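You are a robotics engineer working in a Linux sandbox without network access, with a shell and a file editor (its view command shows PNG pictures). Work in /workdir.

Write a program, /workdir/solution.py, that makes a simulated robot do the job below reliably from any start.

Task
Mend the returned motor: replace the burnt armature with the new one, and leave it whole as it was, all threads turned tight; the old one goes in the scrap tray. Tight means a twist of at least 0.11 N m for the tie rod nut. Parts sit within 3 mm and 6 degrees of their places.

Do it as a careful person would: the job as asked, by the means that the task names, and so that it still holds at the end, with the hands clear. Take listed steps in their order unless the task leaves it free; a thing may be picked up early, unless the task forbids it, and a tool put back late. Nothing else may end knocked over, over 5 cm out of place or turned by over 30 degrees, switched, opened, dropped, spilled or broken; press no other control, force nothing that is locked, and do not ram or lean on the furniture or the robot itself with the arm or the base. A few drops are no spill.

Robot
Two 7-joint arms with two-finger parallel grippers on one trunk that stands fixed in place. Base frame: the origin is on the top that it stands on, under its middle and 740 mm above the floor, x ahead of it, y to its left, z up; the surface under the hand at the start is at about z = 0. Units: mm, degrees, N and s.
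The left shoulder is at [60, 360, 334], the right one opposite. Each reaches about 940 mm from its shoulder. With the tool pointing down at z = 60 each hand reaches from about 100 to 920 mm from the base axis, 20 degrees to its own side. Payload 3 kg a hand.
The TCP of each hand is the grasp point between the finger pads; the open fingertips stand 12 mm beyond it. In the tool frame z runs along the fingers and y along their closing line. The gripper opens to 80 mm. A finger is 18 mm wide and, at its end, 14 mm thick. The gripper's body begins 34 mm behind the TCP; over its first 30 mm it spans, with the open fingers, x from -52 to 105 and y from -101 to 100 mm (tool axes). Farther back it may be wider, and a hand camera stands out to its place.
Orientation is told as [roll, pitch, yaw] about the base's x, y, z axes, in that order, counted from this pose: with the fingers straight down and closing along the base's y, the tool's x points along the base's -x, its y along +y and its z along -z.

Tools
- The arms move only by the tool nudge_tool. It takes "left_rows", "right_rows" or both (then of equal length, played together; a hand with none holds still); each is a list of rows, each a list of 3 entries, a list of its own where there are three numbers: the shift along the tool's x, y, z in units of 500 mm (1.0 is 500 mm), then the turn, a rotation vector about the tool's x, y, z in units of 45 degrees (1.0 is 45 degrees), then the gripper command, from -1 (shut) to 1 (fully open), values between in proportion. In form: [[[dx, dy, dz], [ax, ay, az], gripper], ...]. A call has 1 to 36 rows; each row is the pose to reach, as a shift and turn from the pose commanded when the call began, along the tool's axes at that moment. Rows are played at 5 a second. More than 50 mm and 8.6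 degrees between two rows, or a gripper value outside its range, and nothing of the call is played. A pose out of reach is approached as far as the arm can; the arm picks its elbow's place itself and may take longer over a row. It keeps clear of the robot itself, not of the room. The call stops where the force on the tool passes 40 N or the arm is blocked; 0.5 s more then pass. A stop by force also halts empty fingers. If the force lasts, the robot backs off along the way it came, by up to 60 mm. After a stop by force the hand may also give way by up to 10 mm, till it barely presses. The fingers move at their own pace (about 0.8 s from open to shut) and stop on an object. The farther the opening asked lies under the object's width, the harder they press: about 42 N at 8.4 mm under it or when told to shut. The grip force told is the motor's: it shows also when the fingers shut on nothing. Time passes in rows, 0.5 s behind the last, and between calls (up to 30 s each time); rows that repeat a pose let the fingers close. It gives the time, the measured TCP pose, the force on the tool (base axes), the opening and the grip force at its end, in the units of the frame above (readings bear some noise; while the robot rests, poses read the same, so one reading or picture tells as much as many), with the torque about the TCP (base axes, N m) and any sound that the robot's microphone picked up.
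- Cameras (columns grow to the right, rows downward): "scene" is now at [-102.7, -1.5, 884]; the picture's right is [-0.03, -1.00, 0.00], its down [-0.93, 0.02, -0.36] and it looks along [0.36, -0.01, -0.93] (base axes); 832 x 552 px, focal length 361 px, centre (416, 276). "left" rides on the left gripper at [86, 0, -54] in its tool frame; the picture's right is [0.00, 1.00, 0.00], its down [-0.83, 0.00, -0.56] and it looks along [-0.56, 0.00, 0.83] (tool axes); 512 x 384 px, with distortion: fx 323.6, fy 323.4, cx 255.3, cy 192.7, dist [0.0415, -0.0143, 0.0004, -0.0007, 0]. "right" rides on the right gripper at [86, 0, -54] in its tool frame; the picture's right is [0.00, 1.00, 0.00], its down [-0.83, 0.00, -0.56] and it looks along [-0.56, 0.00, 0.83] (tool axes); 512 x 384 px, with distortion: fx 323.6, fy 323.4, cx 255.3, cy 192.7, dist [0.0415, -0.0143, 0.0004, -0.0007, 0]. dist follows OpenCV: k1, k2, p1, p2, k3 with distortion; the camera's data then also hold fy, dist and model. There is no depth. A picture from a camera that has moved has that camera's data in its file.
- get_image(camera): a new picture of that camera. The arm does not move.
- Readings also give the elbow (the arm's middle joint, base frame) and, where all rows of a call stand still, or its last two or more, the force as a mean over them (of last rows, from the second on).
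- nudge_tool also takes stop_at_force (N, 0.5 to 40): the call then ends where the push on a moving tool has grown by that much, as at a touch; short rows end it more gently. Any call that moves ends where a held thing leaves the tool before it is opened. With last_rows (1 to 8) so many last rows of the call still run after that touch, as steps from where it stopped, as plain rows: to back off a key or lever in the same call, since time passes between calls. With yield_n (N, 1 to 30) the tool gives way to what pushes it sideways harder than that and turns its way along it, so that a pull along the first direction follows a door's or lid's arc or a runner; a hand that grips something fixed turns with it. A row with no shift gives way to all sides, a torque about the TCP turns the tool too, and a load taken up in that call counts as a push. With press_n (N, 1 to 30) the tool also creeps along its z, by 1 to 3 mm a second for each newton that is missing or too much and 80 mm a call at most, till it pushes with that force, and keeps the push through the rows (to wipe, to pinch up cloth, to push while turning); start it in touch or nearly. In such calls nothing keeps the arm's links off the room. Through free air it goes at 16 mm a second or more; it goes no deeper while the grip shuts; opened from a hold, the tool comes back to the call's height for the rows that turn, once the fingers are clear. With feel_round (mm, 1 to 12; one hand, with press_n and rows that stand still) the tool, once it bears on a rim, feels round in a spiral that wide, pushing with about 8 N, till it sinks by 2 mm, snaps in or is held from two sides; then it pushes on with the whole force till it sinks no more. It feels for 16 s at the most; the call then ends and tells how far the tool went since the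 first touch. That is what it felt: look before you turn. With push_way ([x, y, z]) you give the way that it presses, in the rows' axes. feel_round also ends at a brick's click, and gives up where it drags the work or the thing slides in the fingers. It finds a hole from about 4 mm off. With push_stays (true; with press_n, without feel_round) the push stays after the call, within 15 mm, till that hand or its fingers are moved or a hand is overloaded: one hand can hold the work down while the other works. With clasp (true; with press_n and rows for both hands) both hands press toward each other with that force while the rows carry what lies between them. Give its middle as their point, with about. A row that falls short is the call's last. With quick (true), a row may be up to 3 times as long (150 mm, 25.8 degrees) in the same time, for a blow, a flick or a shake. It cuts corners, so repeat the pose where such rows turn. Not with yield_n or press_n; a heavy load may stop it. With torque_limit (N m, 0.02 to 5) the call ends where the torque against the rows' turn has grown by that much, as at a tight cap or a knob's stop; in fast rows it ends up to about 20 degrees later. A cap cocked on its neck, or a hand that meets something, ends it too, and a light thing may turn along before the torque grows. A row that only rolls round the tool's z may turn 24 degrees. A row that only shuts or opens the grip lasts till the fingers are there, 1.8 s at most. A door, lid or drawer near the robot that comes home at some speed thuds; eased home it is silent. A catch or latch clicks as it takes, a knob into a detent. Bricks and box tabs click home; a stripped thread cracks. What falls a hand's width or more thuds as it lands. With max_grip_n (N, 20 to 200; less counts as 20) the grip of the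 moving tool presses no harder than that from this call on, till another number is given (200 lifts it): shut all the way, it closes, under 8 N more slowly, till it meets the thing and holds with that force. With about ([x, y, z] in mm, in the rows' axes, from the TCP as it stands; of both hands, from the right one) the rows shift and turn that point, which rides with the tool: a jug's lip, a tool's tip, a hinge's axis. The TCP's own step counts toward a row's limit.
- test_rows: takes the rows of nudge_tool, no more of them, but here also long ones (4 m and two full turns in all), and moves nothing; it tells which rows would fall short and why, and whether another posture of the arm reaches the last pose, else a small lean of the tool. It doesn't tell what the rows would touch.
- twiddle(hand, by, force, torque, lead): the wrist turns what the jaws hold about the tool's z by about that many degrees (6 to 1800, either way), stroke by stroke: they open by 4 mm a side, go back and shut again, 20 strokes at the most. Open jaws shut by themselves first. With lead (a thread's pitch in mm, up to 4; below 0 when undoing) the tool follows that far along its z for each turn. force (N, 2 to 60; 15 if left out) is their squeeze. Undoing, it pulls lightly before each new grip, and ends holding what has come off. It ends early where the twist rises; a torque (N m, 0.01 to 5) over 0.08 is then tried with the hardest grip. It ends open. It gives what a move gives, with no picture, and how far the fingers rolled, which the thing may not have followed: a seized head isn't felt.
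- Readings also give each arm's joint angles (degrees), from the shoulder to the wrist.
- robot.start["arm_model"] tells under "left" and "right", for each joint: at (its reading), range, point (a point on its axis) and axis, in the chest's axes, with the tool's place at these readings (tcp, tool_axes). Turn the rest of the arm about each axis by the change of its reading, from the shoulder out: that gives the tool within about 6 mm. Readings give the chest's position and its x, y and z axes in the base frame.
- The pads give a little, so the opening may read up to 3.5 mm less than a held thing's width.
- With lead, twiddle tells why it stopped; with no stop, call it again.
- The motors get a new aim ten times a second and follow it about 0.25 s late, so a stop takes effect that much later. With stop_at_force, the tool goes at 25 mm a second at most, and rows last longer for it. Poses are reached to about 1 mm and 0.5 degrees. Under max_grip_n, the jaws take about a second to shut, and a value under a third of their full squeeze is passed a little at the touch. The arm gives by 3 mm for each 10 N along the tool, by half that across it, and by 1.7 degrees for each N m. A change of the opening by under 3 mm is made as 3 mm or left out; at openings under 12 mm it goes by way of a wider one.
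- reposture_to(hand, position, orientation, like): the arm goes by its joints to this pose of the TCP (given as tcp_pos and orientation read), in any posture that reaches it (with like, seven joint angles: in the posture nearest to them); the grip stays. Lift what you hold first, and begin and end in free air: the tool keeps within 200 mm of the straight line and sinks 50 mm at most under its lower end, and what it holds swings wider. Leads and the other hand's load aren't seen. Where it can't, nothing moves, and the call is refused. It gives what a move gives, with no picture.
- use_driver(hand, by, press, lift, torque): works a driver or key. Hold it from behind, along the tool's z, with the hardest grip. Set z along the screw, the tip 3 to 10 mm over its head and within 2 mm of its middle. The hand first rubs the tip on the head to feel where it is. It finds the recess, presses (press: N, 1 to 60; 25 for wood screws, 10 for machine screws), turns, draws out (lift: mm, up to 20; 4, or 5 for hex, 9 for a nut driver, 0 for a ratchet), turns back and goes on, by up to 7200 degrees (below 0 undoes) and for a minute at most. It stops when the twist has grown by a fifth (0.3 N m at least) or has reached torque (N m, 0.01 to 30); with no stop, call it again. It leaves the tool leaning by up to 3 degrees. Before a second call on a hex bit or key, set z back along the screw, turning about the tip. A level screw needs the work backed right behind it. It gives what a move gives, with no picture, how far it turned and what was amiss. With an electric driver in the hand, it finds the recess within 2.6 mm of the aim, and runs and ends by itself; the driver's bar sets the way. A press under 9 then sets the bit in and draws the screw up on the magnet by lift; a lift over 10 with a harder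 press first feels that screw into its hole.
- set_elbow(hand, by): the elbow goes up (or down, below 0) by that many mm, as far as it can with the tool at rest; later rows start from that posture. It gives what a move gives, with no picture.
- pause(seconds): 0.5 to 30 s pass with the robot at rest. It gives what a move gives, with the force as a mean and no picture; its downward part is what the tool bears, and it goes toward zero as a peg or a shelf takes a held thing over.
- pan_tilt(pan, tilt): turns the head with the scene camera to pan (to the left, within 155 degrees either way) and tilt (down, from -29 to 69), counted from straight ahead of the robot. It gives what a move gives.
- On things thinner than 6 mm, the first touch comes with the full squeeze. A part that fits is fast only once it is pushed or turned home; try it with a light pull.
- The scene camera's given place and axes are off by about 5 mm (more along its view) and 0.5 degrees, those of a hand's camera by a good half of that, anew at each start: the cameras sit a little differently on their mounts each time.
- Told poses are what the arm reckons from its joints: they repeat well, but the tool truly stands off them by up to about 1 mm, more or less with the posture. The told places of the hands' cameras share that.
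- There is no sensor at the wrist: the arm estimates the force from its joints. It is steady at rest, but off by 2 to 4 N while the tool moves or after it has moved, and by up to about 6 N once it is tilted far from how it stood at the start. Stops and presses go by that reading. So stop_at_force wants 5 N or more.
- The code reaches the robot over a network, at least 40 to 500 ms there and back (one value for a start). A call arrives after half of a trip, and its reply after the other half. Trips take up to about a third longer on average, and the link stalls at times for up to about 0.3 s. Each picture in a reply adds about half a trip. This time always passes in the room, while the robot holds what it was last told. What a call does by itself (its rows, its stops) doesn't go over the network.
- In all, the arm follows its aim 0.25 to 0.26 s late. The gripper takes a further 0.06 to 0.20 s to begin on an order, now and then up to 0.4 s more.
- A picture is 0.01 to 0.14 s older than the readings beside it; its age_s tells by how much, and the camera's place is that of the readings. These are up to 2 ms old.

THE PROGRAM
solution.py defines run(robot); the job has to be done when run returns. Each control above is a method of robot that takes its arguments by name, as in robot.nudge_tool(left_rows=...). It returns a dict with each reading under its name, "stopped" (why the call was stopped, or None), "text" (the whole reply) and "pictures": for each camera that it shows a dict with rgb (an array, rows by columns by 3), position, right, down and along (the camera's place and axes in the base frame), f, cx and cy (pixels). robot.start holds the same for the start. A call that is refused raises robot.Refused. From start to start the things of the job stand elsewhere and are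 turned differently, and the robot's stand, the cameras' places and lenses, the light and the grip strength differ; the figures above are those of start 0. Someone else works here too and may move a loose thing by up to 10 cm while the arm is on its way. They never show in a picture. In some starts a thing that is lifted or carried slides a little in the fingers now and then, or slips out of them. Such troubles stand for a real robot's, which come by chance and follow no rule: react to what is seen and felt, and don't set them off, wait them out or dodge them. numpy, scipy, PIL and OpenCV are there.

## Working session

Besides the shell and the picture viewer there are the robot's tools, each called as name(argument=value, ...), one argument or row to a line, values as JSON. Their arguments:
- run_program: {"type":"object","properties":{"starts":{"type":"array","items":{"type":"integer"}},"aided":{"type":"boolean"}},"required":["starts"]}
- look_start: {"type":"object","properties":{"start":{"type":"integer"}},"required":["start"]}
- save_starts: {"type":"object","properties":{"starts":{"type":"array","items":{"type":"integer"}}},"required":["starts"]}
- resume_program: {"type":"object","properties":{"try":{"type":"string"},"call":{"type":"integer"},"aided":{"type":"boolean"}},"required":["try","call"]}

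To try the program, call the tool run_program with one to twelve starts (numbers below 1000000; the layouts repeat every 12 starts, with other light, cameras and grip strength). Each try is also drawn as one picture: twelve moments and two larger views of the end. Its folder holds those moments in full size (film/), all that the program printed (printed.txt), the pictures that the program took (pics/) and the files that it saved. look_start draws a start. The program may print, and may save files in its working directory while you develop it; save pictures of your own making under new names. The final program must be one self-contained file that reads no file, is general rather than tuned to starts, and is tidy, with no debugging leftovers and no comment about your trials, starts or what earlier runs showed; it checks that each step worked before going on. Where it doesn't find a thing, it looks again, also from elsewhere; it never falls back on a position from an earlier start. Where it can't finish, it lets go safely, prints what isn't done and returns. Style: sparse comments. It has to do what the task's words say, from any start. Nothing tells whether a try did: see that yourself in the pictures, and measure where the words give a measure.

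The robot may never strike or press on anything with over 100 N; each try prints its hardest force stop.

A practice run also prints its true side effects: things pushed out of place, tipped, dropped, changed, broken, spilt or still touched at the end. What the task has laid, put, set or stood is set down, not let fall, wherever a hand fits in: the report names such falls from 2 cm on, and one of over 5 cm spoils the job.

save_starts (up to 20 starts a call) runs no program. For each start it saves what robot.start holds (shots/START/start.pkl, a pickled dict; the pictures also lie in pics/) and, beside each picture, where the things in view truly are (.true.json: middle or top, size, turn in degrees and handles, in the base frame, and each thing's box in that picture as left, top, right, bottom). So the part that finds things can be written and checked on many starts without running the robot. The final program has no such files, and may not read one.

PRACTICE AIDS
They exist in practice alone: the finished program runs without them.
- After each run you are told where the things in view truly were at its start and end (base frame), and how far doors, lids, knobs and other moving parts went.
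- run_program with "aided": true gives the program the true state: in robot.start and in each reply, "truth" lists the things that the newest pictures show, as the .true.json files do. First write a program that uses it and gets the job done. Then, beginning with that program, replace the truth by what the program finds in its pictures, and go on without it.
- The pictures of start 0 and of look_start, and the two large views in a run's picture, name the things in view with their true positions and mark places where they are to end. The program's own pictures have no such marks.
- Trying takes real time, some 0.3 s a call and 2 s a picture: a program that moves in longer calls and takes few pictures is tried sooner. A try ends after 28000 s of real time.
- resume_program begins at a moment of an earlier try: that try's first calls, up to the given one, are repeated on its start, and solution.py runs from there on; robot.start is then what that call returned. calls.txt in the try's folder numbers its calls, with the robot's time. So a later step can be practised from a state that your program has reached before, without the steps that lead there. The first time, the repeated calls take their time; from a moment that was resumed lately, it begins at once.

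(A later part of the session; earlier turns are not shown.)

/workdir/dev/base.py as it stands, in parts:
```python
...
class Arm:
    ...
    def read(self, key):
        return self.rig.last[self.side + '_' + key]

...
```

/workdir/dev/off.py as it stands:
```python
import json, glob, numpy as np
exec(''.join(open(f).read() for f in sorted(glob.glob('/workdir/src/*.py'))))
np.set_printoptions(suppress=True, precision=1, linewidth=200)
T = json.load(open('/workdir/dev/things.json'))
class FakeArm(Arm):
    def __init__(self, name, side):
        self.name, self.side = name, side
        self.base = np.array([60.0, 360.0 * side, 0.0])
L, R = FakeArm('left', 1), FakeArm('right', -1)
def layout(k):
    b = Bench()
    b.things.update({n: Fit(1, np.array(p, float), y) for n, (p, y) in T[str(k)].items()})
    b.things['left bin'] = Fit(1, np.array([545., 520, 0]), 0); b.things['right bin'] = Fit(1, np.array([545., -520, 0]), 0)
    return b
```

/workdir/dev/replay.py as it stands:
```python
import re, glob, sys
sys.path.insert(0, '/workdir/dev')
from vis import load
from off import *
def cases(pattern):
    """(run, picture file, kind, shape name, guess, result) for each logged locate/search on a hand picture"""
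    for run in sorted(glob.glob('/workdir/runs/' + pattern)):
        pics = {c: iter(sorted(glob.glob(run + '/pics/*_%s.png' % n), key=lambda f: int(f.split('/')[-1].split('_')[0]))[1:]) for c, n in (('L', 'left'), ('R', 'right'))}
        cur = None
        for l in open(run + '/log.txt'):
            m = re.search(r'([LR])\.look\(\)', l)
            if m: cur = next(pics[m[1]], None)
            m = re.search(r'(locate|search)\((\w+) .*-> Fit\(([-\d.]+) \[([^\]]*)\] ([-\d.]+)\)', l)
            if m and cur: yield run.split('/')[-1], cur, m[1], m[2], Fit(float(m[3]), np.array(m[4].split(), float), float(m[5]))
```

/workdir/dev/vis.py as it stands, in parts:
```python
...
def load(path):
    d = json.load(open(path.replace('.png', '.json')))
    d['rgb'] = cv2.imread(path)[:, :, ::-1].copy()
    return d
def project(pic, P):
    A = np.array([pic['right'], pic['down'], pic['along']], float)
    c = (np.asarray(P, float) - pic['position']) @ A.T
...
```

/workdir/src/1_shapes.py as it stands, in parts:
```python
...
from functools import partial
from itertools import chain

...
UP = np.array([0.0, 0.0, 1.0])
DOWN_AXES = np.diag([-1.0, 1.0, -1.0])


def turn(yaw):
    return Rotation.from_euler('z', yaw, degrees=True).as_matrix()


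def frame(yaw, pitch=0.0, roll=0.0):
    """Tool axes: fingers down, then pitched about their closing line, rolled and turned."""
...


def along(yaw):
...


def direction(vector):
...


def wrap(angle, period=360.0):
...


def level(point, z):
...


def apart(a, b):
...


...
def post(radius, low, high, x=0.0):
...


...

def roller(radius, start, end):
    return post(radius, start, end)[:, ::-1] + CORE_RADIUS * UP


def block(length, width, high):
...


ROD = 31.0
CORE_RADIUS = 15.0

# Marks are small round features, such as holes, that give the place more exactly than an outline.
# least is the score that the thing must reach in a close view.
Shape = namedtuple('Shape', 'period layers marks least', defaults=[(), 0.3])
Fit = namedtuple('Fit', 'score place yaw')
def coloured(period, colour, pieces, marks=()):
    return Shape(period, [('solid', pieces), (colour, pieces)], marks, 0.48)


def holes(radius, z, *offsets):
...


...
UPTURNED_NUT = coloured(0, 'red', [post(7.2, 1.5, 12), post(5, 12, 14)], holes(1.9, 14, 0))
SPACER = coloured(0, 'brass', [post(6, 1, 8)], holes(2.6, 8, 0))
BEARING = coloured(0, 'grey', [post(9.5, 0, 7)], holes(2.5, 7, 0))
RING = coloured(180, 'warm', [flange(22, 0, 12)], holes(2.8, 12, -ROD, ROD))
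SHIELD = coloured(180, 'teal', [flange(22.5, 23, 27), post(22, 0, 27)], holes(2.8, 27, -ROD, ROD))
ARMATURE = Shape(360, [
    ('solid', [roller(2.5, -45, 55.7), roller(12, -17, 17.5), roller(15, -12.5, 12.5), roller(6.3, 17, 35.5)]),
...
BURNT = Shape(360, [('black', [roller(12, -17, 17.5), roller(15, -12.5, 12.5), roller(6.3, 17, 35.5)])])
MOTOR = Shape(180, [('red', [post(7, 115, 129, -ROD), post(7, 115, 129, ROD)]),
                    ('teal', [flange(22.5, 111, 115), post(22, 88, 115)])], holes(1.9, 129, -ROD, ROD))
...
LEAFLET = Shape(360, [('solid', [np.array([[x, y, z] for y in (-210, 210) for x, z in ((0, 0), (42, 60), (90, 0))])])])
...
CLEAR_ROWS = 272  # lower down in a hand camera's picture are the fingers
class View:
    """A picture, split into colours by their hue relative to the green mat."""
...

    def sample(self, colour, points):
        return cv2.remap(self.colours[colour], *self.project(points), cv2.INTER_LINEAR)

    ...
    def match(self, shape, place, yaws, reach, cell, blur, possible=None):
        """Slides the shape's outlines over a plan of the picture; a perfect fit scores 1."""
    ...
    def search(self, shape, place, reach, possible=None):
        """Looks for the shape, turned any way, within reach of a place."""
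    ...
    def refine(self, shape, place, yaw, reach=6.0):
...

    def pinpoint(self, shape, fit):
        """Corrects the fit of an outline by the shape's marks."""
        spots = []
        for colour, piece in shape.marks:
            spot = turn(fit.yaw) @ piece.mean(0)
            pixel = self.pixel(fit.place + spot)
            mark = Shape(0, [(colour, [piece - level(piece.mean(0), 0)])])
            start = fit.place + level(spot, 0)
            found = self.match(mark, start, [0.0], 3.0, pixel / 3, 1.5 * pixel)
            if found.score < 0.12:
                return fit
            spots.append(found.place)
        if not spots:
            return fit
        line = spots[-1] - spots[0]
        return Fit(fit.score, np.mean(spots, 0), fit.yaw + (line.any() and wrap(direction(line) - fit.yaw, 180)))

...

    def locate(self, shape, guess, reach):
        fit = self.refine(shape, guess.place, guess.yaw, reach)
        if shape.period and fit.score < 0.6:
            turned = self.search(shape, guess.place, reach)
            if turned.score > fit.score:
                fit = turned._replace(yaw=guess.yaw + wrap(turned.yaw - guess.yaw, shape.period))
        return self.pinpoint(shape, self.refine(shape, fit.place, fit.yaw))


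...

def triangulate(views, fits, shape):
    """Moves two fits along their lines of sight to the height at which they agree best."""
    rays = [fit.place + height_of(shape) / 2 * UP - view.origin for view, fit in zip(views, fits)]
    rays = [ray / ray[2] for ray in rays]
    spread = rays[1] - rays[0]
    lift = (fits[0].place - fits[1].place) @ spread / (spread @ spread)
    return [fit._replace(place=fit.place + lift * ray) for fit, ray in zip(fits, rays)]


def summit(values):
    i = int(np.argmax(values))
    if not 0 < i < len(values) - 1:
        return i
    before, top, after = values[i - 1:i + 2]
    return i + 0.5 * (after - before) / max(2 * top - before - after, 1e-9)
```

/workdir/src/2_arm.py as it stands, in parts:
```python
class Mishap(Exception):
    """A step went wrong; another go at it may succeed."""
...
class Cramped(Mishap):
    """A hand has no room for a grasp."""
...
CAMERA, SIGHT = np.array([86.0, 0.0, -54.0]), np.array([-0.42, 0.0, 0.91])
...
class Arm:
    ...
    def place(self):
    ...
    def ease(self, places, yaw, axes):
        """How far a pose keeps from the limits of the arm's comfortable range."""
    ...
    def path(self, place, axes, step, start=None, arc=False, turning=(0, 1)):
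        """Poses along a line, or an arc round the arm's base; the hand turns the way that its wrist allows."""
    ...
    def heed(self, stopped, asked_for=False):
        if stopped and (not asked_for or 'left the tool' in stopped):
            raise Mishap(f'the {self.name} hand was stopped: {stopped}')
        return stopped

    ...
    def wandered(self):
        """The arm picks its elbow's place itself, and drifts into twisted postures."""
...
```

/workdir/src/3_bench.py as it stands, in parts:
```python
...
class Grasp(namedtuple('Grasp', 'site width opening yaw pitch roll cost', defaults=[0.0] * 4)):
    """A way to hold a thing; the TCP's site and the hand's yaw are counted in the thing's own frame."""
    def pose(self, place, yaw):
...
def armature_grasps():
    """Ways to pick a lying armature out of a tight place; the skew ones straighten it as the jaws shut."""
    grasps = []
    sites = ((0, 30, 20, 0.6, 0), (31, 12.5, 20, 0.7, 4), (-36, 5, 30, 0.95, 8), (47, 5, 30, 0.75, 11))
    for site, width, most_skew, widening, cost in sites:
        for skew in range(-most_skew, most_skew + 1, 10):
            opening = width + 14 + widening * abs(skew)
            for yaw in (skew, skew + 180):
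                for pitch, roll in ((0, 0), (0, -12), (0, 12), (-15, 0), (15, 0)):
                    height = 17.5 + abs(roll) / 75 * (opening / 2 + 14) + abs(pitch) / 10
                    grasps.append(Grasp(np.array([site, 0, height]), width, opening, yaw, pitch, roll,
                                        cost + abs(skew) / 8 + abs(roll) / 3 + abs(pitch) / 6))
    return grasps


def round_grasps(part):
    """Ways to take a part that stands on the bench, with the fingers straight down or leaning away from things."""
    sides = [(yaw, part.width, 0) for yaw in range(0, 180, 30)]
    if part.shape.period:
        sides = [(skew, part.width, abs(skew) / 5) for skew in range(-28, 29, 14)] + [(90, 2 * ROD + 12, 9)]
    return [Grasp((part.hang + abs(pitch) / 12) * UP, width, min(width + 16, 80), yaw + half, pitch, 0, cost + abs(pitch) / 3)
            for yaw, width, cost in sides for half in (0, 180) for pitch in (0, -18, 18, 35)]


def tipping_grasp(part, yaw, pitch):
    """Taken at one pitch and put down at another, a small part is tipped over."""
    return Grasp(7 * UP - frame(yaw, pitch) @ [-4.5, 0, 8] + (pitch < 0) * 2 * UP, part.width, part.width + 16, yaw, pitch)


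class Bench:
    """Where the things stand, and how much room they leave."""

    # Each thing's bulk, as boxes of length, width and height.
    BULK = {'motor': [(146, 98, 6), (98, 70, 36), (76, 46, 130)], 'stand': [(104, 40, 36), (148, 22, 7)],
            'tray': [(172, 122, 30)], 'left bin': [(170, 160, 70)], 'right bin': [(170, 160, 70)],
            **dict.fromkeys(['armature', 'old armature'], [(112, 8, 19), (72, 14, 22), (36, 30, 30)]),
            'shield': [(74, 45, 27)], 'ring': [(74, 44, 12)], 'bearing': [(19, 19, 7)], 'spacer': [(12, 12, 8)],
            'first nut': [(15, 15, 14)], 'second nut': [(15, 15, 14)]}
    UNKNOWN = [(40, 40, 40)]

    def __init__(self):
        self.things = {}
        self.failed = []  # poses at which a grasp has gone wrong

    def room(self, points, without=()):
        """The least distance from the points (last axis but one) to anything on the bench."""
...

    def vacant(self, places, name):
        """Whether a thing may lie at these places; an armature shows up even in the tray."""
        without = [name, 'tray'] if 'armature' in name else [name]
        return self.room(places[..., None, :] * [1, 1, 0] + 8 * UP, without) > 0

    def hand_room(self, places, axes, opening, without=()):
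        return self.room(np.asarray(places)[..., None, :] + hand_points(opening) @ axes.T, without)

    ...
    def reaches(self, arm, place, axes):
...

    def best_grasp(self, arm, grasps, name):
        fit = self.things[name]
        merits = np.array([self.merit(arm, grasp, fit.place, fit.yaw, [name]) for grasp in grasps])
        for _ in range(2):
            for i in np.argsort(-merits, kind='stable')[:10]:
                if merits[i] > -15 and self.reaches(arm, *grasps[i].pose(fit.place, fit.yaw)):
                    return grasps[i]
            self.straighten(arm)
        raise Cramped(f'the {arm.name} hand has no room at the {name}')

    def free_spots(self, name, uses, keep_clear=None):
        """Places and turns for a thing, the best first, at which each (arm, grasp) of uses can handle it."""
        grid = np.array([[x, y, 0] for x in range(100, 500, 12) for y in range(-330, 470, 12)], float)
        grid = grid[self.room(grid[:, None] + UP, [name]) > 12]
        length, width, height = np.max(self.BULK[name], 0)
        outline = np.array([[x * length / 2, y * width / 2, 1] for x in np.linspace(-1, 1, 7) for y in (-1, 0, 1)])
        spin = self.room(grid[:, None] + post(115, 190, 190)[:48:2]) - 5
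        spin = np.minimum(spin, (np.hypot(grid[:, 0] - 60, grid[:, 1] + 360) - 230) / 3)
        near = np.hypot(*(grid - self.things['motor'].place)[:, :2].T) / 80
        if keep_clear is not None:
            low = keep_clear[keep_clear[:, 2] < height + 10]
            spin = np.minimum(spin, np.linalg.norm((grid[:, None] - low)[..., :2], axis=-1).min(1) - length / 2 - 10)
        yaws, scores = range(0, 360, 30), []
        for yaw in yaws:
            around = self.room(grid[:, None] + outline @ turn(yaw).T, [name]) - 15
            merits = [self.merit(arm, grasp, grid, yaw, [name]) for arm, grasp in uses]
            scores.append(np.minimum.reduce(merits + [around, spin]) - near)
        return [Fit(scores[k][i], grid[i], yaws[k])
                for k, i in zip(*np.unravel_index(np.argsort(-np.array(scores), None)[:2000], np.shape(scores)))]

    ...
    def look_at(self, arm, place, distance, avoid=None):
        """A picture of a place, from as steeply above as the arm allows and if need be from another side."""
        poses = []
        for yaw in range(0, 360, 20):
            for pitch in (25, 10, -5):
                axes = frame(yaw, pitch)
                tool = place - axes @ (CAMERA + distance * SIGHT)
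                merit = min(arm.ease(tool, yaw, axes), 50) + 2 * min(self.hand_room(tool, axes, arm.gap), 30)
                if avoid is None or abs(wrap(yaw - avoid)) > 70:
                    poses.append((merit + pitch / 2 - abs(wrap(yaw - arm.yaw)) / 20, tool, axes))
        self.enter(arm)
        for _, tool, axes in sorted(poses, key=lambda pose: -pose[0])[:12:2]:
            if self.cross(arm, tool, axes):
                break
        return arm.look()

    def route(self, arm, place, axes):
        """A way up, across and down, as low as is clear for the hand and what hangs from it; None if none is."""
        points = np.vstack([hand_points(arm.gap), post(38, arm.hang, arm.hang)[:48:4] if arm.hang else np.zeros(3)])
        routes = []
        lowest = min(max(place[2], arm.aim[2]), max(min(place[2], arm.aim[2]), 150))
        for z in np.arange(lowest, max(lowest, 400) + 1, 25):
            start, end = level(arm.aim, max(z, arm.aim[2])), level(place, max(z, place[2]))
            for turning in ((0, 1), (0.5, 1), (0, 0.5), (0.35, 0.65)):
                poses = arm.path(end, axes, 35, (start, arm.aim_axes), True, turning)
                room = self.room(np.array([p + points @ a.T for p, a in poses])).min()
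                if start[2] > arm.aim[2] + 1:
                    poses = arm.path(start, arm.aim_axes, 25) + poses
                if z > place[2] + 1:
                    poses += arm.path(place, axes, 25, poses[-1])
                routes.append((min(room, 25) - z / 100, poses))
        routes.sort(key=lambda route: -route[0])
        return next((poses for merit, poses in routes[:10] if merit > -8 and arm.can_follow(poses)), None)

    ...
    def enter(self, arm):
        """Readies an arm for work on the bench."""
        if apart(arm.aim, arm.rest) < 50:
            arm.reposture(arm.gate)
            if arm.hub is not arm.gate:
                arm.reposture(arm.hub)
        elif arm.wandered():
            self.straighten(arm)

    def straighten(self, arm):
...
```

```bash
cd /workdir && cat dev/crop.py dev/vis.py | head -60; python - <<'E'
import sys; sys.path.insert(0,'/workdir/dev')
from replay import *
import cv2
fs=[]
for run,f,kind,shape,fit in cases('039_start116'):
    if shape=='NUT' and apart(fit.place,[199,124])<4 and f not in fs: fs.append(f)
print(fs[:3])
ims=[cv2.imread(f) for f in fs[:2]]
cv2.imwrite('/tmp/a.png',np.hstack(ims))
E
```

```text
# usage: crop.py out cols r  file:x,y,z ...   (crops round a 3d point, rotated upright)
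import sys; sys.path.insert(0,'/workdir/dev')
from vis import *
out,cols,r=sys.argv[1],int(sys.argv[2]),int(sys.argv[3]); ims=[]
for a in sys.argv[4:]:
    f,P=a.split(':'); p=load(f); u,v=project(p,np.array(P.split(','),float))
    im=cv2.copyMakeBorder(p['rgb'],r,r,r,r,0)[int(v):int(v)+2*r,int(u):int(u)+2*r]
    im=cv2.resize((255*(im/255.)**0.65).astype(np.uint8),(320,320),interpolation=cv2.INTER_CUBIC)[::-1,::-1,::-1].copy()
    cv2.putText(im,f.split('/')[-3][-7:]+' '+f.split('/')[-1][:5],(2,12),0,0.45,(0,255,255)); ims.append(im)
while len(ims)%cols: ims.append(0*ims[0])
cv2.imwrite(out,np.vstack([np.hstack(ims[i:i+cols]) for i in range(0,len(ims),cols)]))
import numpy as np, cv2, json
def load(path):
    d = json.load(open(path.replace('.png', '.json')))
    d['rgb'] = cv2.imread(path)[:, :, ::-1].copy()
    return d
def project(pic, P):
    A = np.array([pic['right'], pic['down'], pic['along']], float)
    c = (np.asarray(P, float) - pic['position']) @ A.T
    x, y = c[..., 0] / c[..., 2], c[..., 1] / c[..., 2]
    k1, k2, p1, p2, k3 = pic.get('dist', [0] * 5)
    r2 = x * x + y * y; s = 1 + k1 * r2 + k2 * r2 * r2
    xd = x * s + 2 * p1 * x * y + p2 * (r2 + 2 * x * x); yd = y * s + p1 * (r2 + 2 * y * y) + 2 * p2 * x * y
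    return np.stack([pic['f'] * xd + pic['cx'], pic.get('fy', pic['f']) * yd + pic['cy']], -1)
def ortho(pic, o, u, v, ru, rv, res, grid=5):
    U, V = np.meshgrid(np.arange(-ru, ru, res), np.arange(-rv, rv, res))
    P = np.array(o, float) + U[..., None] * np.array(u, float) + V[..., None] * np.array(v, float)
    m = project(pic, P).astype(np.float32)
    im = cv2.remap(pic['rgb'], m[..., 0], m[..., 1], cv2.INTER_CUBIC)
    im = (255 * (im / 255.) ** 0.7).astype(np.uint8)
    if grid:
        for a in np.arange(-(ru // grid) * grid, ru, grid):
            for b in np.arange(-(rv // grid) * grid, rv, grid):
                cv2.circle(im, (int((a + ru) / res), int((b + rv) / res)), 2 if (a == 0 or b == 0) else 1, (255, 255, 0) if a % 10 == 0 and b % 10 == 0 else (0, 200, 255), -1)
    return im
['/workdir/runs/039_start116/pics/851_left.png', '/workdir/runs/039_start116/pics/360_right.png', '/workdir/runs/039_start116/pics/1008_left.png']
```

View /tmp/a.png

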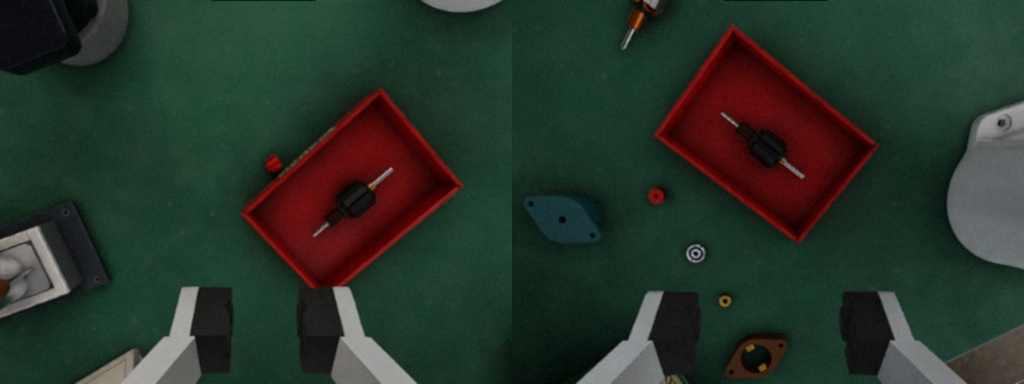

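```bash
cd /workdir && python - <<'E'
import sys; sys.path.insert(0,'/workdir/dev')
from replay import *
import cv2
fs=[]
for run,f,kind,shape,fit in cases('039_start116'):
    if shape in('RODS','MOTOR') and kind=='locate' and f not in fs: fs.append(f)
print([f.split('/')[-1] for f in fs])
def g(f): return cv2.resize((255*(cv2.imread(f)[:300,60:460]/255.)**0.65).astype(np.uint8),None,fx=1.3,fy=1.3,interpolation=cv2.INTER_CUBIC)
cv2.imwrite('/tmp/a.png',np.vstack([np.hstack([g(fs[0]),g(fs[2])]),np.hstack([g(fs[4]),g(fs[7])])]))
E
```

```text
['027_left.png', '369_left.png', '372_left.png', '444_left.png', '447_left.png', '479_left.png', '482_left.png', '542_left.png', '545_left.png', '579_left.png', '582_left.png', '620_left.png', '623_left.png']
```

View /tmp/a.png

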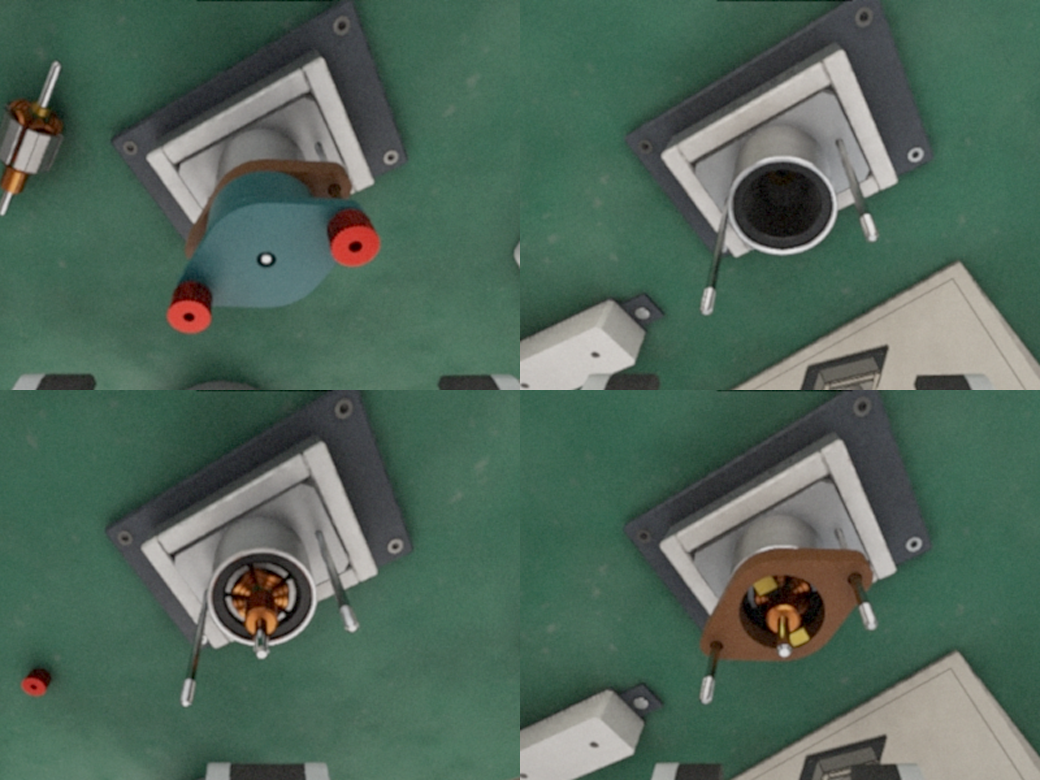

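```bash
cd /workdir
for r in 115 119; do awk '/==== STEP/{s=$3} s>=5' runs/039_start$r/log.txt | grep "search\|locate\|truth b\|measure ->\|STEP\|best_grasp\|reaches\|> take\|!! take\|close_on" | sed 's/<function.*>//; s/  */ /g; s/ypr\[[^]]*\] e.*gap/gap/' | cut -c1-150 | head -24; done
```

```text
 ==== STEP 5 take out the old armature after call 182 t 385.3
 L.close_on(19) -> None | #192 t406 p[210. 49.1 108.1] gap 17.5/38 j[ 40 25 5 -29]
 truth brush ring [320.0, 215.0, 22.0] yaw -8.0 tilt 90
 truth burnt armature [326.0, 185.0, 15.0] yaw 0.0 tilt 90
 search(BURNT [285.3 79. 0. ] 160 Fit(0.45 [322.24 177.75 0. ] 353.2) 
 search(BURNT [322.24 177.75 0. ] 14) -> Fit(0.42 [323.59 178.93 0. ] 104.3) 
 locate(BURNT Fit(0.45 [322.24 177.75 0. ] 353.2) 14) -> Fit(0.42 [323.54 178.88 0. ] 464.7) 
 truth brass spacer [326.0, 219.0, 14.0] yaw -1.0 tilt 90
 search(BURNT [323.54 178.88 0. ] 30) -> Fit(0.39 [331.26 187.53 0. ] 30.3) 
 locate(BURNT Fit(0.42 [323.54 178.88 0. ] 464.7) 30) -> Fit(0.39 [331.22 188.14 0. ] 389.0) 
 < measure -> Fit(0.39 [327.38 183.51 0. ] 426.9) 
 ==== STEP 5 take out the old armature after call 207 t 431.4
 ==== STEP 6 take off the bearing after call 207 t 431.4
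 > take_by_core(old armature)
 search(BURNT [327.38 183.51 0. ] 14) -> Fit(0.39 [330.96 187.34 0. ] 30.6) 
 locate(BURNT Fit(0.39 [327.38 183.51 0. ] 426.9) 14) -> Fit(0.38 [331.02 187.31 0. ] 390.5) 
 search(BURNT [331.02 187.31 0. ] 30) -> Fit(0.43 [324.14 178.73 0. ] 105.8) 
 locate(BURNT Fit(0.38 [331.02 187.31 0. ] 390.5) 30) -> Fit(0.43 [324.13 178.71 0. ] 466.0) 
 < measure -> Fit(0.38 [327.58 183.01 0. ] 428.3) 
 !! best_grasp(L [240] old armature) the left hand has no room at the old armature 
 !! take_by_core(old armature) the left hand has no room at the old armature 
 ==== STEP 6 take off the bearing after call 221 t 450.3
 > take_by_core(old armature)
 search(BURNT [327.58 183.01 0. ] 14) -> Fit(0.39 [330.82 187.89 0. ] 32.1) 
 ==== STEP 5 take out the old armature after call 151 t 323.6
 L.close_on(19) -> None | #161 t346 p[209.3 -50. 108.2] gap 17.5/33 j[ 51 17 -5 -16]
 truth brush ring [393.0, 225.0, 23.0] yaw -1.0 tilt 109
 truth burnt armature [386.0, 189.0, 15.0] yaw -6.0 tilt 89
 search(BURNT [310.4 80.7 0. ] 160 Fit(0.50 [397.46 199.88 0. ] 197.5) 
 truth brass spacer [388.0, 223.0, 15.0] yaw -7.0 tilt 89
 search(BURNT [397.46 199.88 0. ] 14) -> Fit(0.47 [384.06 184.01 0. ] 85.9) 
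 locate(BURNT Fit(0.50 [397.46 199.88 0. ] 197.5) 14) -> Fit(0.47 [384.11 183.99 0. ] 85.7) 
 search(BURNT [384.11 183.99 0. ] 30) -> Fit(0.37 [394.8 202.8 0. ] 146.2) 
 locate(BURNT Fit(0.47 [384.11 183.99 0. ] 85.7) 30) -> Fit(0.36 [395.1 202.14 0. ] 145.3) 
 search(BURNT [310.4 80.7 0. ] 160 Fit(0.51 [385.46 192.2 0. ] 34.3) 
 search(BURNT [385.46 192.2 0. ] 14) -> Fit(0.38 [383.36 183.61 0. ] 80.8) 
 locate(BURNT Fit(0.51 [385.46 192.2 0. ] 34.3) 14) -> Fit(0.38 [383.28 183.61 0. ] 80.7) 
 search(BURNT [383.28 183.61 0. ] 30) -> Fit(0.32 [383.06 185.34 0. ] 106.3) 
 locate(BURNT Fit(0.38 [383.28 183.61 0. ] 80.7) 30) -> Fit(0.32 [382.98 185.28 0. ] 106.2) 
 < measure -> Fit(0.32 [383.13 184.44 0. ] 93.4) 
 ==== STEP 5 take out the old armature after call 185 t 387.0
 ==== STEP 6 take off the bearing after call 185 t 387.0
 > take_by_core(old armature)
 search(BURNT [383.13 184.44 0. ] 14) -> Fit(0.32 [390.38 181.24 0. ] 176.3) 
 locate(BURNT Fit(0.32 [383.13 184.44 0. ] 93.4) 14) -> Fit(0.32 [390.2 181.19 0. ] 176.2) 
 search(BURNT [390.2 181.19 0. ] 30) -> Fit(0.38 [382.66 182.14 0. ] 78.8) 
 locate(BURNT Fit(0.32 [390.2 181.19 0. ] 176.2) 30) -> Fit(0.38 [382.82 182.52 0. ] 78.9) 
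 < measure -> Fit(0.32 [386.51 181.86 0. ] 127.5) 
```

```bash
cd /workdir && python - <<'E'
import sys; sys.path.insert(0,'/workdir/dev')
from replay import *
from vis import project
import cv2
ims=[]
for r,P in (('115',[326,185,15]),('119',[386,189,15]),('109',[360,166,15]),('111',[377,-214,15])):
    fs=[]
    for run,f,kind,shape,fit in cases('039_start'+r):
        if shape=='BURNT' and f not in fs and apart(fit.place,P)<30: fs.append(f)
    print(r,[f.split('/')[-1] for f in fs][:6])
    for f in fs[:3]:
        p=load(f); u,v=project(p,np.array(P,float)); R=100
        im=cv2.copyMakeBorder(p['rgb'],R,R,R,R,0)[int(v):int(v)+2*R,int(u):int(u)+2*R]
        ims.append(cv2.resize((255*(im/255.)**0.65).astype(np.uint8),(260,260))[:,:,::-1])
cv2.imwrite('/tmp/a.png',np.hstack([np.vstack(ims[i:i+3]) for i in range(0,12,3)]))
E
```

```text
115 ['239_left.png', '242_left.png', '246_left.png', '249_left.png', '252_left.png', '263_left.png']
119 ['205_left.png', '208_left.png', '211_left.png', '214_left.png', '218_left.png', '221_left.png']
109 ['265_left.png', '268_left.png', '271_left.png', '274_left.png', '278_left.png', '281_left.png']
111 ['283_left.png', '286_left.png', '290_left.png', '293_left.png', '296_left.png', '307_left.png']
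```

View /tmp/a.png

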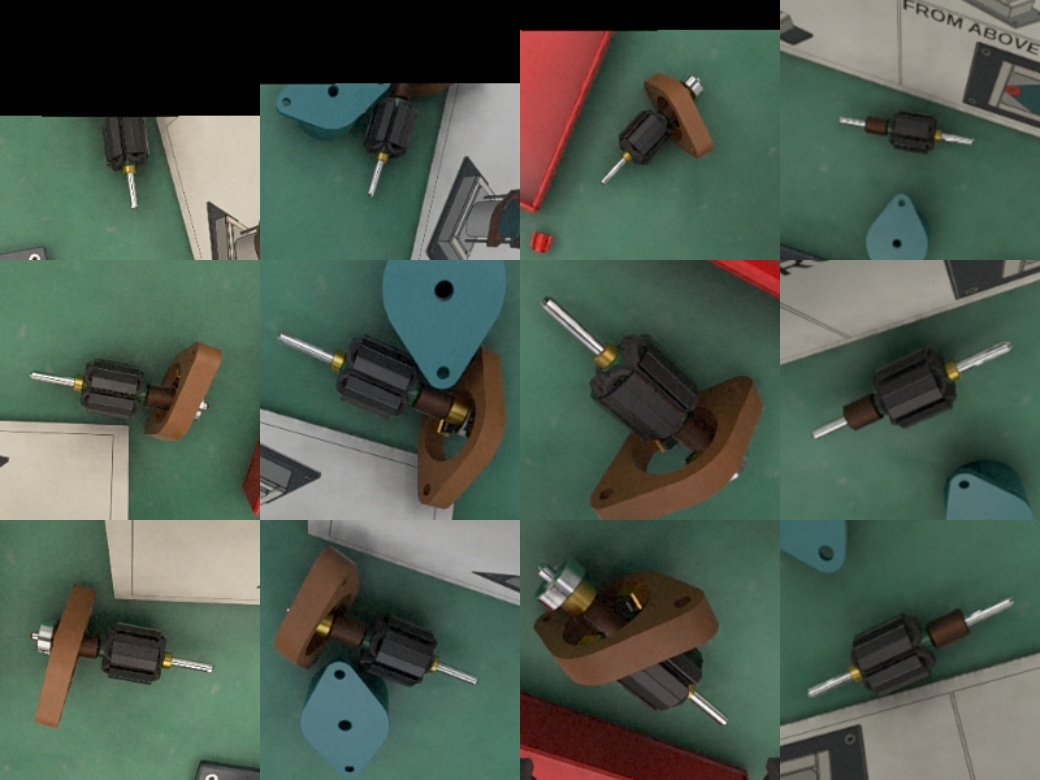

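```bash
cd /workdir && grep -A16 "DROP armature right" runs/039_start118/log.txt | grep -v "^ *!! \(present\|hand_over\|fit\)" | sed 's/<function.*>//; s/  */ /g; s/ e\[.*gap/ gap/' | cut -c1-170; awk '/==== STEP/{s=$3} s==1' runs/039_start117/log.txt | grep -B6 -A3 "fell short" | head -20 | sed 's/<function.*>//; s/  */ /g; s/ e\[.*gap/ gap/' | cut -c1-190; grep -B8 "tray seems" runs/039_start114/log.txt | head -10 | sed 's/<function.*>//; s/  */ /g; s/ e\[.*gap/ gap/' | cut -c1-190
```

```text
 #### DROP armature right [ 414. -442. 371.] gap 0.0
 > recover()
 > free_hands()
 > find(armature <generator object Job.sightings at 0x7f7711f9a7a0>)
 R.reposture([ 10. -920. 400.]) -> None | #351 t800 p[ 10.9 -920.2 400. ] ypr[-49.9 -0.2 -0.1] gap 20.0/0 j[-86 -9 0 -45]
 L.reposture([400. 460. 380.]) -> None | #352 t803 p[400.2 459.5 380.1] ypr[-28.6 0.1 0. ] gap 65.9/0 j[-17 0 0 -45]
 L.reposture([270. -60. 330.]) -> None | #353 t806 p[269.1 -60.8 329.6] ypr[-108.4 0. 0.2] gap 65.9/0 j[ 61 1 0 -45]
 STOP #355 nudge_tool stopped in row 18 (left hand): the arm was blocked (arm near the other arm); the commanded pose is now the measured one
 !! find(armature <generator object Job.sightings at 0x7f7711f9a7a0>) the left hand was stopped: stopped in row 18 (left hand): the arm was blocked (arm near the other ar
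 !! recover() the left hand was stopped: stopped in row 18 (left hand): the arm was blocked (arm near the other arm); the commanded pose is now the measured one 
 > recover()
 > free_hands()
 > find(armature <generator object Job.sightings at 0x7f7711f9a7a0>)
 L.look() -> | #360 t816 p[ 370.7 -405.2 246.4] ypr[140. 25.1 -0.3] gap 71.8/0 j[ 54 24 -39 -130]
 odd #50 {'left hand would fall short': 'row 1, 2, 3, 4, 5, 6, 7, 8, 9, 10, 11, 12, 13, 14, 15 (row 1: the arm would meet the other arm; short by 11.0 mm and 0.0 degrees; another posture of 
 odd #51 {'left hand would fall short': 'row 1, 2, 3, 4, 5, 6, 7, 8, 9, 10, 11, 12, 13 (row 1: the arm would meet the other arm; short by 56.0 mm and 0.0 degrees; another posture of the arm 
 odd #52 {'left hand would fall short': 'row 1, 2, 3, 4, 5, 6, 7, 8, 9, 10, 11, 12, 13, 14, 15, 16 (row 1: the arm would meet the other arm; short by 34.0 mm and 0.0 degrees; another posture
 odd #53 {'left hand would fall short': 'row 1, 2, 3, 4, 5, 6, 7, 8, 9, 10, 11, 12, 13, 14, 15 (row 1: the arm would meet the other arm; short by 11.0 mm and 0.0 degrees; another posture of 
 odd #54 {'left hand would fall short': 'row 1, 2, 3, 4, 5, 6, 7, 8, 9, 10, 11, 12, 13 (row 1: the arm would meet the other arm; short by 11.0 mm and 0.0 degrees; another posture of the arm 
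 odd #55 {'left hand out of reach, approached as far as the arm can': 'row 1 (row 1: the arm would meet the other arm; short by 9.0 mm and 0.0 degrees)'}
 !! measure(L ARMATURE Fit(0.70 [ 242.03 -272.8 0. ] 83.8) 14 False) the left hand fell short of its aim 
 !! find(armature) the left hand fell short of its aim 
 !! lay_ready(armature) the left hand fell short of its aim 
 !! plan_bench() the left hand fell short of its aim 
 > recover()
 > free_hands()
 ==== STEP 1 lay the new armature ready after call 57 t 56.9
 truth brass spacer [267.0, -31.0, 4.0] yaw -119.0 tilt 0
 truth burnt armature [199.0, 178.0, 249.0] yaw 18.0 tilt 105
 search(TRAY [184.31 173. 0. ] 160 Fit(0.67 [186.68 176.23 0. ] 75.0) 
 reaches(R [182.01 158.85 23. ] ypr[75. 14. 0.]) -> True 
 best_grasp(R [30] tray) -> Grasp([-18. 0. 23.] [ 30. 46. 360. 14. 0. 1.8]) 
 > confirm(R tray)
 R.look() -> | #348 t853 p[183. 159.1 152.9] ypr[75.2 14.1 0.2] gap 29.2/36 j[56 20 -7 6]
 truth burnt armature [181.0, 152.0, 151.0] yaw -105.0 tilt 101
 !! confirm(R tray) the tray seems to have moved 
 !! lay_in_tray(R) the tray seems to have moved 
```

```bash
cd /workdir && cp -r src dev/src_v3 && python - <<'E'
import sys; sys.path.insert(0,'/workdir/dev')
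from replay import *
body=[roller(12,-17,17.5), roller(15,-12.5,12.5)]
opts={'old':BURNT,
 'A':Shape(360,[('steel',[roller(2.5,-45,0)]+body)]),
 'B':Shape(360,[('steel',[roller(2.5,-45,0)]+body),('brass',[roller(4,-21,-16.5)])]),
 'C':Shape(360,[('grey',[roller(2.5,-45,0)]+body),('steel',[roller(2.5,-45,-22)])]),
 'D':Shape(360,[('grey',[roller(2.5,-45,0)]+body),('brass',[roller(4,-21,-16.5)])])}
for r,P in (('039_start115',[326,180,0]),('039_start119',[386,184,0]),('039_start109',[357,162,0]),('039_start111',[377,-214,0]),('039_start116',[259,183,4]),('038_start101',[158,88,4]),('039_start118',[205,108,4])):
    fs=[]
    for run,f,kind,shape,fit in cases(r):
        if shape=='BURNT' and f not in fs and apart(fit.place,P)<30: fs.append(f)
    for f in fs[:3]:
        v=View(load(f),rows=CLEAR_ROWS)
        print(r[-3:],f.split('/')[-1][:5],' | '.join('%s %.2f %3d %4d %4d'%(k,x.score,x.place[0],x.place[1],wrap(x.yaw)) for k,x in ((k,v.search(s,np.array(P,float),40)) for k,s in opts.items())))
E
```

```text
115 239_l old 0.55 327  175  146 | A 0.62 320  180   89 | B 0.66 320  180   90 | C 0.70 320  179   89 | D 0.66 320  180   88
115 242_l old 0.42 324  174  102 | A 0.67 326  173   90 | B 0.72 326  175   91 | C 0.75 326  174   91 | D 0.72 326  175   90
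115 246_l old 0.39 330  191   30 | A 0.69 325  183   88 | B 0.67 324  183   88 | C 0.76 325  183   88 | D 0.68 325  183   88
119 205_l old 0.51 397  204 -163 | A 0.79 385  189   85 | B 0.77 384  190   87 | C 0.77 384  189   85 | D 0.73 384  190   86
119 208_l old 0.48 381  181   85 | A 0.76 382  180   84 | B 0.81 382  181   84 | C 0.79 382  181   85 | D 0.77 382  181   85
119 211_l old 0.36 396  204  145 | A 0.67 386  188   87 | B 0.43 385  185   87 | C 0.66 386  185   86 | D 0.42 386  184   86
109 265_l old 0.53 366  164  115 | A 0.68 356  160   56 | B 0.70 355  162   58 | C 0.76 356  160   56 | D 0.71 356  161   56
109 268_l old 0.34 359  165   56 | A 0.51 359  165   58 | B 0.61 358  165   58 | C 0.66 361  163   54 | D 0.61 359  164   58
109 271_l old 0.24 377  189  -77 | A 0.46 357  166   55 | B 0.26 354  170 -102 | C 0.51 356  166   56 | D 0.26 354  170 -102
111 283_l old 0.57 377 -215  101 | A 0.73 377 -215  100 | B 0.75 376 -214  100 | C 0.83 377 -215  100 | D 0.75 376 -214  100
111 286_l old 0.46 378 -216  101 | A 0.67 378 -218  100 | B 0.76 378 -215  100 | C 0.78 378 -216  100 | D 0.78 378 -215   99
111 290_l old 0.47 377 -221  102 | A 0.57 376 -221  101 | B 0.57 376 -223  101 | C 0.68 377 -222  100 | D 0.56 376 -223  101
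116 347_r old 0.09 212  149 -161 | A 0.41 233  166   15 | B 0.02 233  166   15 | C 0.43 234  166   15 | D 0.02 234  165   14
101 382_r old 0.54 163   94  -89 | A 0.41 168   93  -81 | B 0.41 166   94  -83 | C 0.46 167   94  -82 | D 0.41 166   94  -83
118 350_r old 0.15 243  154   46 | A 0.44 225  115 -136 | B 0.02 225  115 -136 | C 0.45 229  119 -137 | D 0.02 225  115 -136
```

```bash
cd /workdir && python - <<'E'
import sys; sys.path.insert(0,'/workdir/dev')
from replay import *
import collections
out=collections.defaultdict(list)
for pat in ('038_start101','038_start103','038_start107','039_start116','039_start117'):
  seen=set()
  for run,f,kind,shape,fit in cases(pat):
    if kind=='locate' and shape in('NUT','SPACER','BEARING','RING','SHIELD') and fit.score>0.5 and f not in seen:
        seen.add(f); s=globals()[shape]; v=View(load(f),rows=CLEAR_ROWS)
        a=v.locate(s,fit,10); b=v.locate(s._replace(layers=s.layers[1:]),fit,10)
        out[shape].append((a.score,b.score,apart(a.place,b.place)))
for k,v in out.items():
    v=np.array(v); print(k,len(v),'both %.2f..%.2f colour %.2f..%.2f maxdiff %.2f'%(v[:,0].min(),v[:,0].max(),v[:,1].min(),v[:,1].max(),v[:,2].max()))
E
```

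```text
RING 18 both 0.55..0.89 colour 0.55..0.92 maxdiff 0.73
SPACER 12 both 0.78..0.92 colour 0.63..0.87 maxdiff 0.01
BEARING 10 both 0.60..0.81 colour 0.59..0.81 maxdiff 0.00
SHIELD 10 both 0.66..0.96 colour 0.66..0.95 maxdiff 0.01
NUT 21 both 0.26..0.88 colour 0.29..0.94 maxdiff 0.64
```

```bash
cd /workdir && python - <<'E'
import sys,json; sys.path.insert(0,'/workdir/dev')
from replay import *
from vis import project
body=[roller(12,-17,17.5), roller(15,-12.5,12.5)]
opts={'old':BURNT,'A':Shape(360,[('steel',[roller(2.5,-45,0)]+body)]),
 'C':Shape(360,[('grey',[roller(2.5,-45,0)]+body),('steel',[roller(2.5,-45,-22)])])}
for r,P in (('039_start116',[259,183,0]),('038_start101',[158,88,0]),('039_start118',[205,108,0]),('039_start114',[181,167,0]),('039_start117',[181,135,0]),('039_start113',[159,100,0])):
    for f in sorted(glob.glob('runs/%s/pics/*_right.png'%r)):
        p=load(f); 
        if abs(np.linalg.norm(np.array(p['position'])-P)-330)>25 or np.abs(project(p,np.array(P,float))-[256,150]).max()>50: continue
        v=View(p,rows=CLEAR_ROWS)
        print(r[-3:],f.split('/')[-1][:5],' | '.join('%s %.2f %3d %4d %4d'%(k,x.score,x.place[0],x.place[1],wrap(x.yaw)) for k,x in ((k,v.search(s,np.array(P,float),60)) for k,s in opts.items())))
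E
```

```text
116 347_r old 0.16 200  144 -160 | A 0.42 234  166   15 | C 0.48 204  170 -166
116 360_r old 0.63 258  187  -67 | A 0.45 262  189  -61 | C 0.53 262  189  -61
101 369_r old 0.32 224  139   73 | A 0.44 202  127   42 | C 0.45 206  130 -147
101 382_r old 0.56 163   94  -90 | A 0.43 158   95  -96 | C 0.47 159   94  -96
118 350_r old 0.39 270  171   55 | A 0.44 216  125 -143 | C 0.46 230  120 -137
118 364_r old 0.65 205  112  -98 | A 0.46 201  112 -104 | C 0.50 202  112 -104
114 394_r old 0.40 114  134   95 | A 0.44 147  151 -161 | C 0.47 148  151 -160
114 403_r old 0.24 199  232  142 | A 0.46 186  220   79 | C 0.47 186  219   79
114 416_r old 0.54 183  168 -105 | A 0.44 177  167 -112 | C 0.56 182  159   71
117 500_r old 0.35 243  199  151 | A 0.45 206  187   40 | C 0.47 209  189 -144
117 514_r old 0.63 180  139 -106 | A 0.47 178  140 -110 | C 0.52 177  139 -110
113 389_r old 0.35 222  148  -71 | A 0.44 199  129   40 | C 0.46 199  128   40
113 402_r old 0.60 165  101  -88 | A 0.45 169  102  -80 | C 0.51 168  101  -81
```

```bash
cd /workdir && cat > dev/ed.py <<'E'
S, A, B, J = ['/workdir/src/' + f for f in ('1_shapes.py', '2_arm.py', '3_bench.py', '4_job.py')]
def sub(f, a, b):
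    s = open(f).read(); assert s.count(a) == 1, (f, a, s.count(a)); open(f, 'w').write(s.replace(a, b))
def between(f, a, b, new):
    """replaces from the start of a up to (not including) b"""
    s = open(f).read(); assert s.count(a) == 1, (f, a, s.count(a)); i = s.index(a); j = s.index(b, i + 1) if b else len(s)
    open(f, 'w').write(s[:i] + new + s[j:])
E
python - <<'E'
import sys; sys.path.insert(0,'/workdir/dev')
from ed import *
# ---- shapes
sub(S, '''def roller(radius, start, end):
    return post(radius, start, end)[:, ::-1] + CORE_RADIUS * UP
''', '''def roller(radius, start, end, height=CORE_RADIUS):
    return post(radius, start, end)[:, ::-1] + height * UP
''')
sub(S, '''ROD = 31.0
CORE_RADIUS = 15.0

# Marks''', '''# Marks''')
sub(S, '''DOWN_AXES = np.diag([-1.0, 1.0, -1.0])
''', '''DOWN_AXES = np.diag([-1.0, 1.0, -1.0])
ROD = 31.0  # from the motor's axis to a tie rod
CORE_RADIUS = 15.0
''')
sub(S, "[('solid', pieces), (colour, pieces)]", "[(colour, pieces)]")
sub(S, '''SPACER = coloured(0, 'brass', [post(6, 1, 8)], holes(2.6, 8, 0))
''', '''LYING_NUT = coloured(360, 'red', [roller(7.2, -7, 5, 7.2), roller(5, 5, 7, 7.2)])
SPACER = coloured(0, 'brass', [post(6, 1, 8)], holes(2.6, 8, 0))
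LYING_SPACER = coloured(180, 'brass', [roller(6, -4, 4, 6)])
''')
between(S, "ARMATURE = Shape(360, [", "MOTOR = Shape", '''BODY = [roller(12, -17, 17.5), roller(15, -12.5, 12.5)]
ARMATURE = Shape(360, [('solid', BODY + [roller(2.5, -45, 55.7), roller(6.3, 17, 35.5)]),
                       ('warm', [roller(6.3, 19.5, 35.5)])])
BURNT = Shape(360, [('grey', BODY + [roller(2.5, -45, 0)]), ('steel', [roller(2.5, -45, -22)])], (), 0.45)
SCRAP = Shape(360, [('black', BODY + [roller(6.3, 17, 35.5)])], (), 0.45)
''')
sub(S, '''    def sample(self, colour, points):''', '''    def blot(self, corners):
        """Takes a convex body out of the picture."""
        if ((corners - self.origin) @ self.axes[2]).min() > 30:
            outline = cv2.convexHull(np.int32(np.round(np.c_[self.project(corners)])))
            for share in self.colours.values():
                cv2.fillConvexPoly(share, outline, 0)

    def sample(self, colour, points):''')
between(S, "    def pinpoint(self", "    def locate(self", '''    def mark(self, fit, colour, piece):
        spot = turn(fit.yaw) @ piece.mean(0)
        pixel = self.pixel(fit.place + spot)
        shape = Shape(0, [(colour, [piece - level(piece.mean(0), 0)])])
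        return self.match(shape, fit.place + level(spot, 0), [0.0], 3.0, pixel / 3, 1.5 * pixel)

    def pinpoint(self, shape, fit):
        """Corrects the fit of an outline by the shape's marks."""
        marks = [self.mark(fit, *mark) for mark in shape.marks]
        if not marks or min(mark.score for mark in marks) < 0.12:
            return fit
        line = marks[-1].place - marks[0].place
        return Fit(fit.score, np.mean([mark.place for mark in marks], 0),
                   fit.yaw + (line.any() and wrap(direction(line) - fit.yaw, 180)))

    def discord(self, shape, guess):
        """How far the shape's hole lies from where its outline puts it."""
        outline = self.refine(shape, guess.place, guess.yaw)
        hole = self.mark(outline, *shape.marks[0])
        return apart(hole.place, outline.place) if hole.score > 0.2 else np.inf

    def trace(self, shape, place):
        """Fits a small shape, turned any way, closely enough to tell its ends apart."""
        pixel = self.pixel(place)
        return self.match(shape, place, np.arange(0, shape.period, 6.0), 4, pixel / 2, 1.5 * pixel)

''')
between(S, "def triangulate(", "def summit(", "")
# ---- arm
sub(A, '''            raise Mishap(f'the {self.name} hand was stopped: {stopped}')''',
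 '''            raise (Shortfall if 'arm near' in stopped else Mishap)(f'the {self.name} hand was stopped: {stopped}')''')
# ---- bench
sub(B, '''                                        cost + abs(skew) / 8 + abs(roll) / 3 + abs(pitch) / 6))
    return grasps
''', '''                                        cost + abs(skew) / 8 + abs(roll) / 3 + abs(pitch) / 6))
    return grasps + [Grasp((35 + abs(pitch) / 14) * UP, 30, 50, yaw, pitch, 0, 12 + abs(pitch) / 6)
                     for yaw in (90, 270) for pitch in (0, -18, 18, 35)]
''')
sub(B, '''    """Ways to pick a lying armature out of a tight place; the skew ones straighten it as the jaws shut."""''',
 '''    """Ways to pick a lying armature out of a tight place.

    The skew ones straighten it as the jaws shut; the last ones pinch the ends of its core, above the shaft.
    """''')
between(B, "def round_grasps(", "def tipping_grasp(", '''def round_grasps(part):
    """Ways to take a part off the bench, with the fingers straight down or leaning and shifted away from things."""
    sides = [(yaw, part.width, 0) for yaw in range(0, 180, 15)]
    if part.shape.period:
        sides = [(skew, part.width, abs(skew) / 5) for skew in range(-28, 29, 14)] + [(90, 2 * ROD + 12, 9)]
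    return [Grasp((part.hang + abs(pitch) / 12) * UP + shift * along(yaw), width, min(width + 16, 80), yaw + half, pitch, 0,
                  cost + abs(pitch) / 3 + abs(shift))
            for yaw, width, cost in sides for half in (0, 180) for pitch in (0, -18, 18, 35) for shift in (0, -5, 5)]


''')
sub(B, '''            **dict.fromkeys(['armature', 'old armature'], [(112, 8, 19), (72, 14, 22), (36, 30, 30)]),
''', '''            'armature': [(112, 8, 19), (72, 14, 22), (36, 30, 30)], 'old armature': [(112, 20, 25), (80, 74, 44)],
''')
between(B, "    def vacant(self", "    def hand_room(", '''    def vacant(self, places):
        """Whether a loose thing may lie at these places."""
        inside = (places[..., 0] > -110) & (abs(places[..., 1]) < 640)
        return inside & (self.room(places[..., None, :] * [1, 1, 0] + 8 * UP, set(self.things) - {'leaflet'}) > 0)

    def blot(self, view, names):
        """Takes these things out of a view, so that they are not mistaken for another; flat plates stay."""
        for name in names:
            boxes = [block(*box) for box in self.BULK.get(name, []) if box[2] > 6]
            for piece in LEAFLET.layers[0][1] if name == 'leaflet' else boxes:
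                view.blot(piece @ turn(self.things[name].yaw).T + self.things[name].place)
        return view

''')
between(B, "    def best_grasp(self", "    def free_spots(", '''    def best_grasp(self, arm, grasps, name):
        fit = self.things[name]
        grasps = [grasp for grasp in grasps if self.hand_room(*grasp.pose(*fit[1:]), grasp.opening, [name]) > -2]
        grasps.sort(key=lambda grasp: -self.merit(arm, grasp, fit.place, fit.yaw, [name]))
        for _ in range(2 if grasps else 0):
            for grasp in grasps[:6] + grasps[6:60:6]:
                if self.reaches(arm, *grasp.pose(fit.place, fit.yaw)):
                    return grasp
            self.straighten(arm)
        raise Cramped(f'the {arm.name} hand has no room at the {name}')

''')
between(B, "        for yaw in range(0, 360, 20):\n            for pitch in (25, 10, -5):", "        self.enter(arm)", '''        for yaw, pitch, further in product(range(0, 360, 20), (25, 10, -5), (0, 70)):
            axes = frame(yaw, pitch)
            tool = place - axes @ (CAMERA + (distance + further) * SIGHT)
            merit = min(arm.ease(tool, yaw, axes), 50) + 2 * min(self.hand_room(tool, axes, arm.gap), 30)
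            if avoid is None or abs(wrap(yaw - avoid)) > 70:
                poses.append((merit + pitch - further / 5 - abs(wrap(yaw - arm.yaw)) / 20, tool, axes))
''')
sub(B, "key=lambda pose: -pose[0])[:12:2]", "key=lambda pose: -pose[0])[:32:4]")
sub(S, "from itertools import chain", "from itertools import chain, product")
sub(B, '''        lowest = min(max(place[2], arm.aim[2]), max(min(place[2], arm.aim[2]), 150))
''', '''        floor, step = (55 + arm.hang, 20) if arm.load else (150, 35)
        lowest = np.clip(floor, *sorted([place[2], arm.aim[2]]))
''')
sub(B, "poses = arm.path(end, axes, 35, (start", "poses = arm.path(end, axes, step, (start")
sub(B, "        elif arm.wandered():", "        elif arm.wandered() and not arm.load:")
E
grep -n "lowest" src/3_bench.py
```

```text
143:        """The lowest height at which a hand can turn all the way round over a place, if there is one."""
169:        lowest = np.clip(floor, *sorted([place[2], arm.aim[2]]))
170:        for z in np.arange(lowest, max(lowest, 400) + 1, 25):
```

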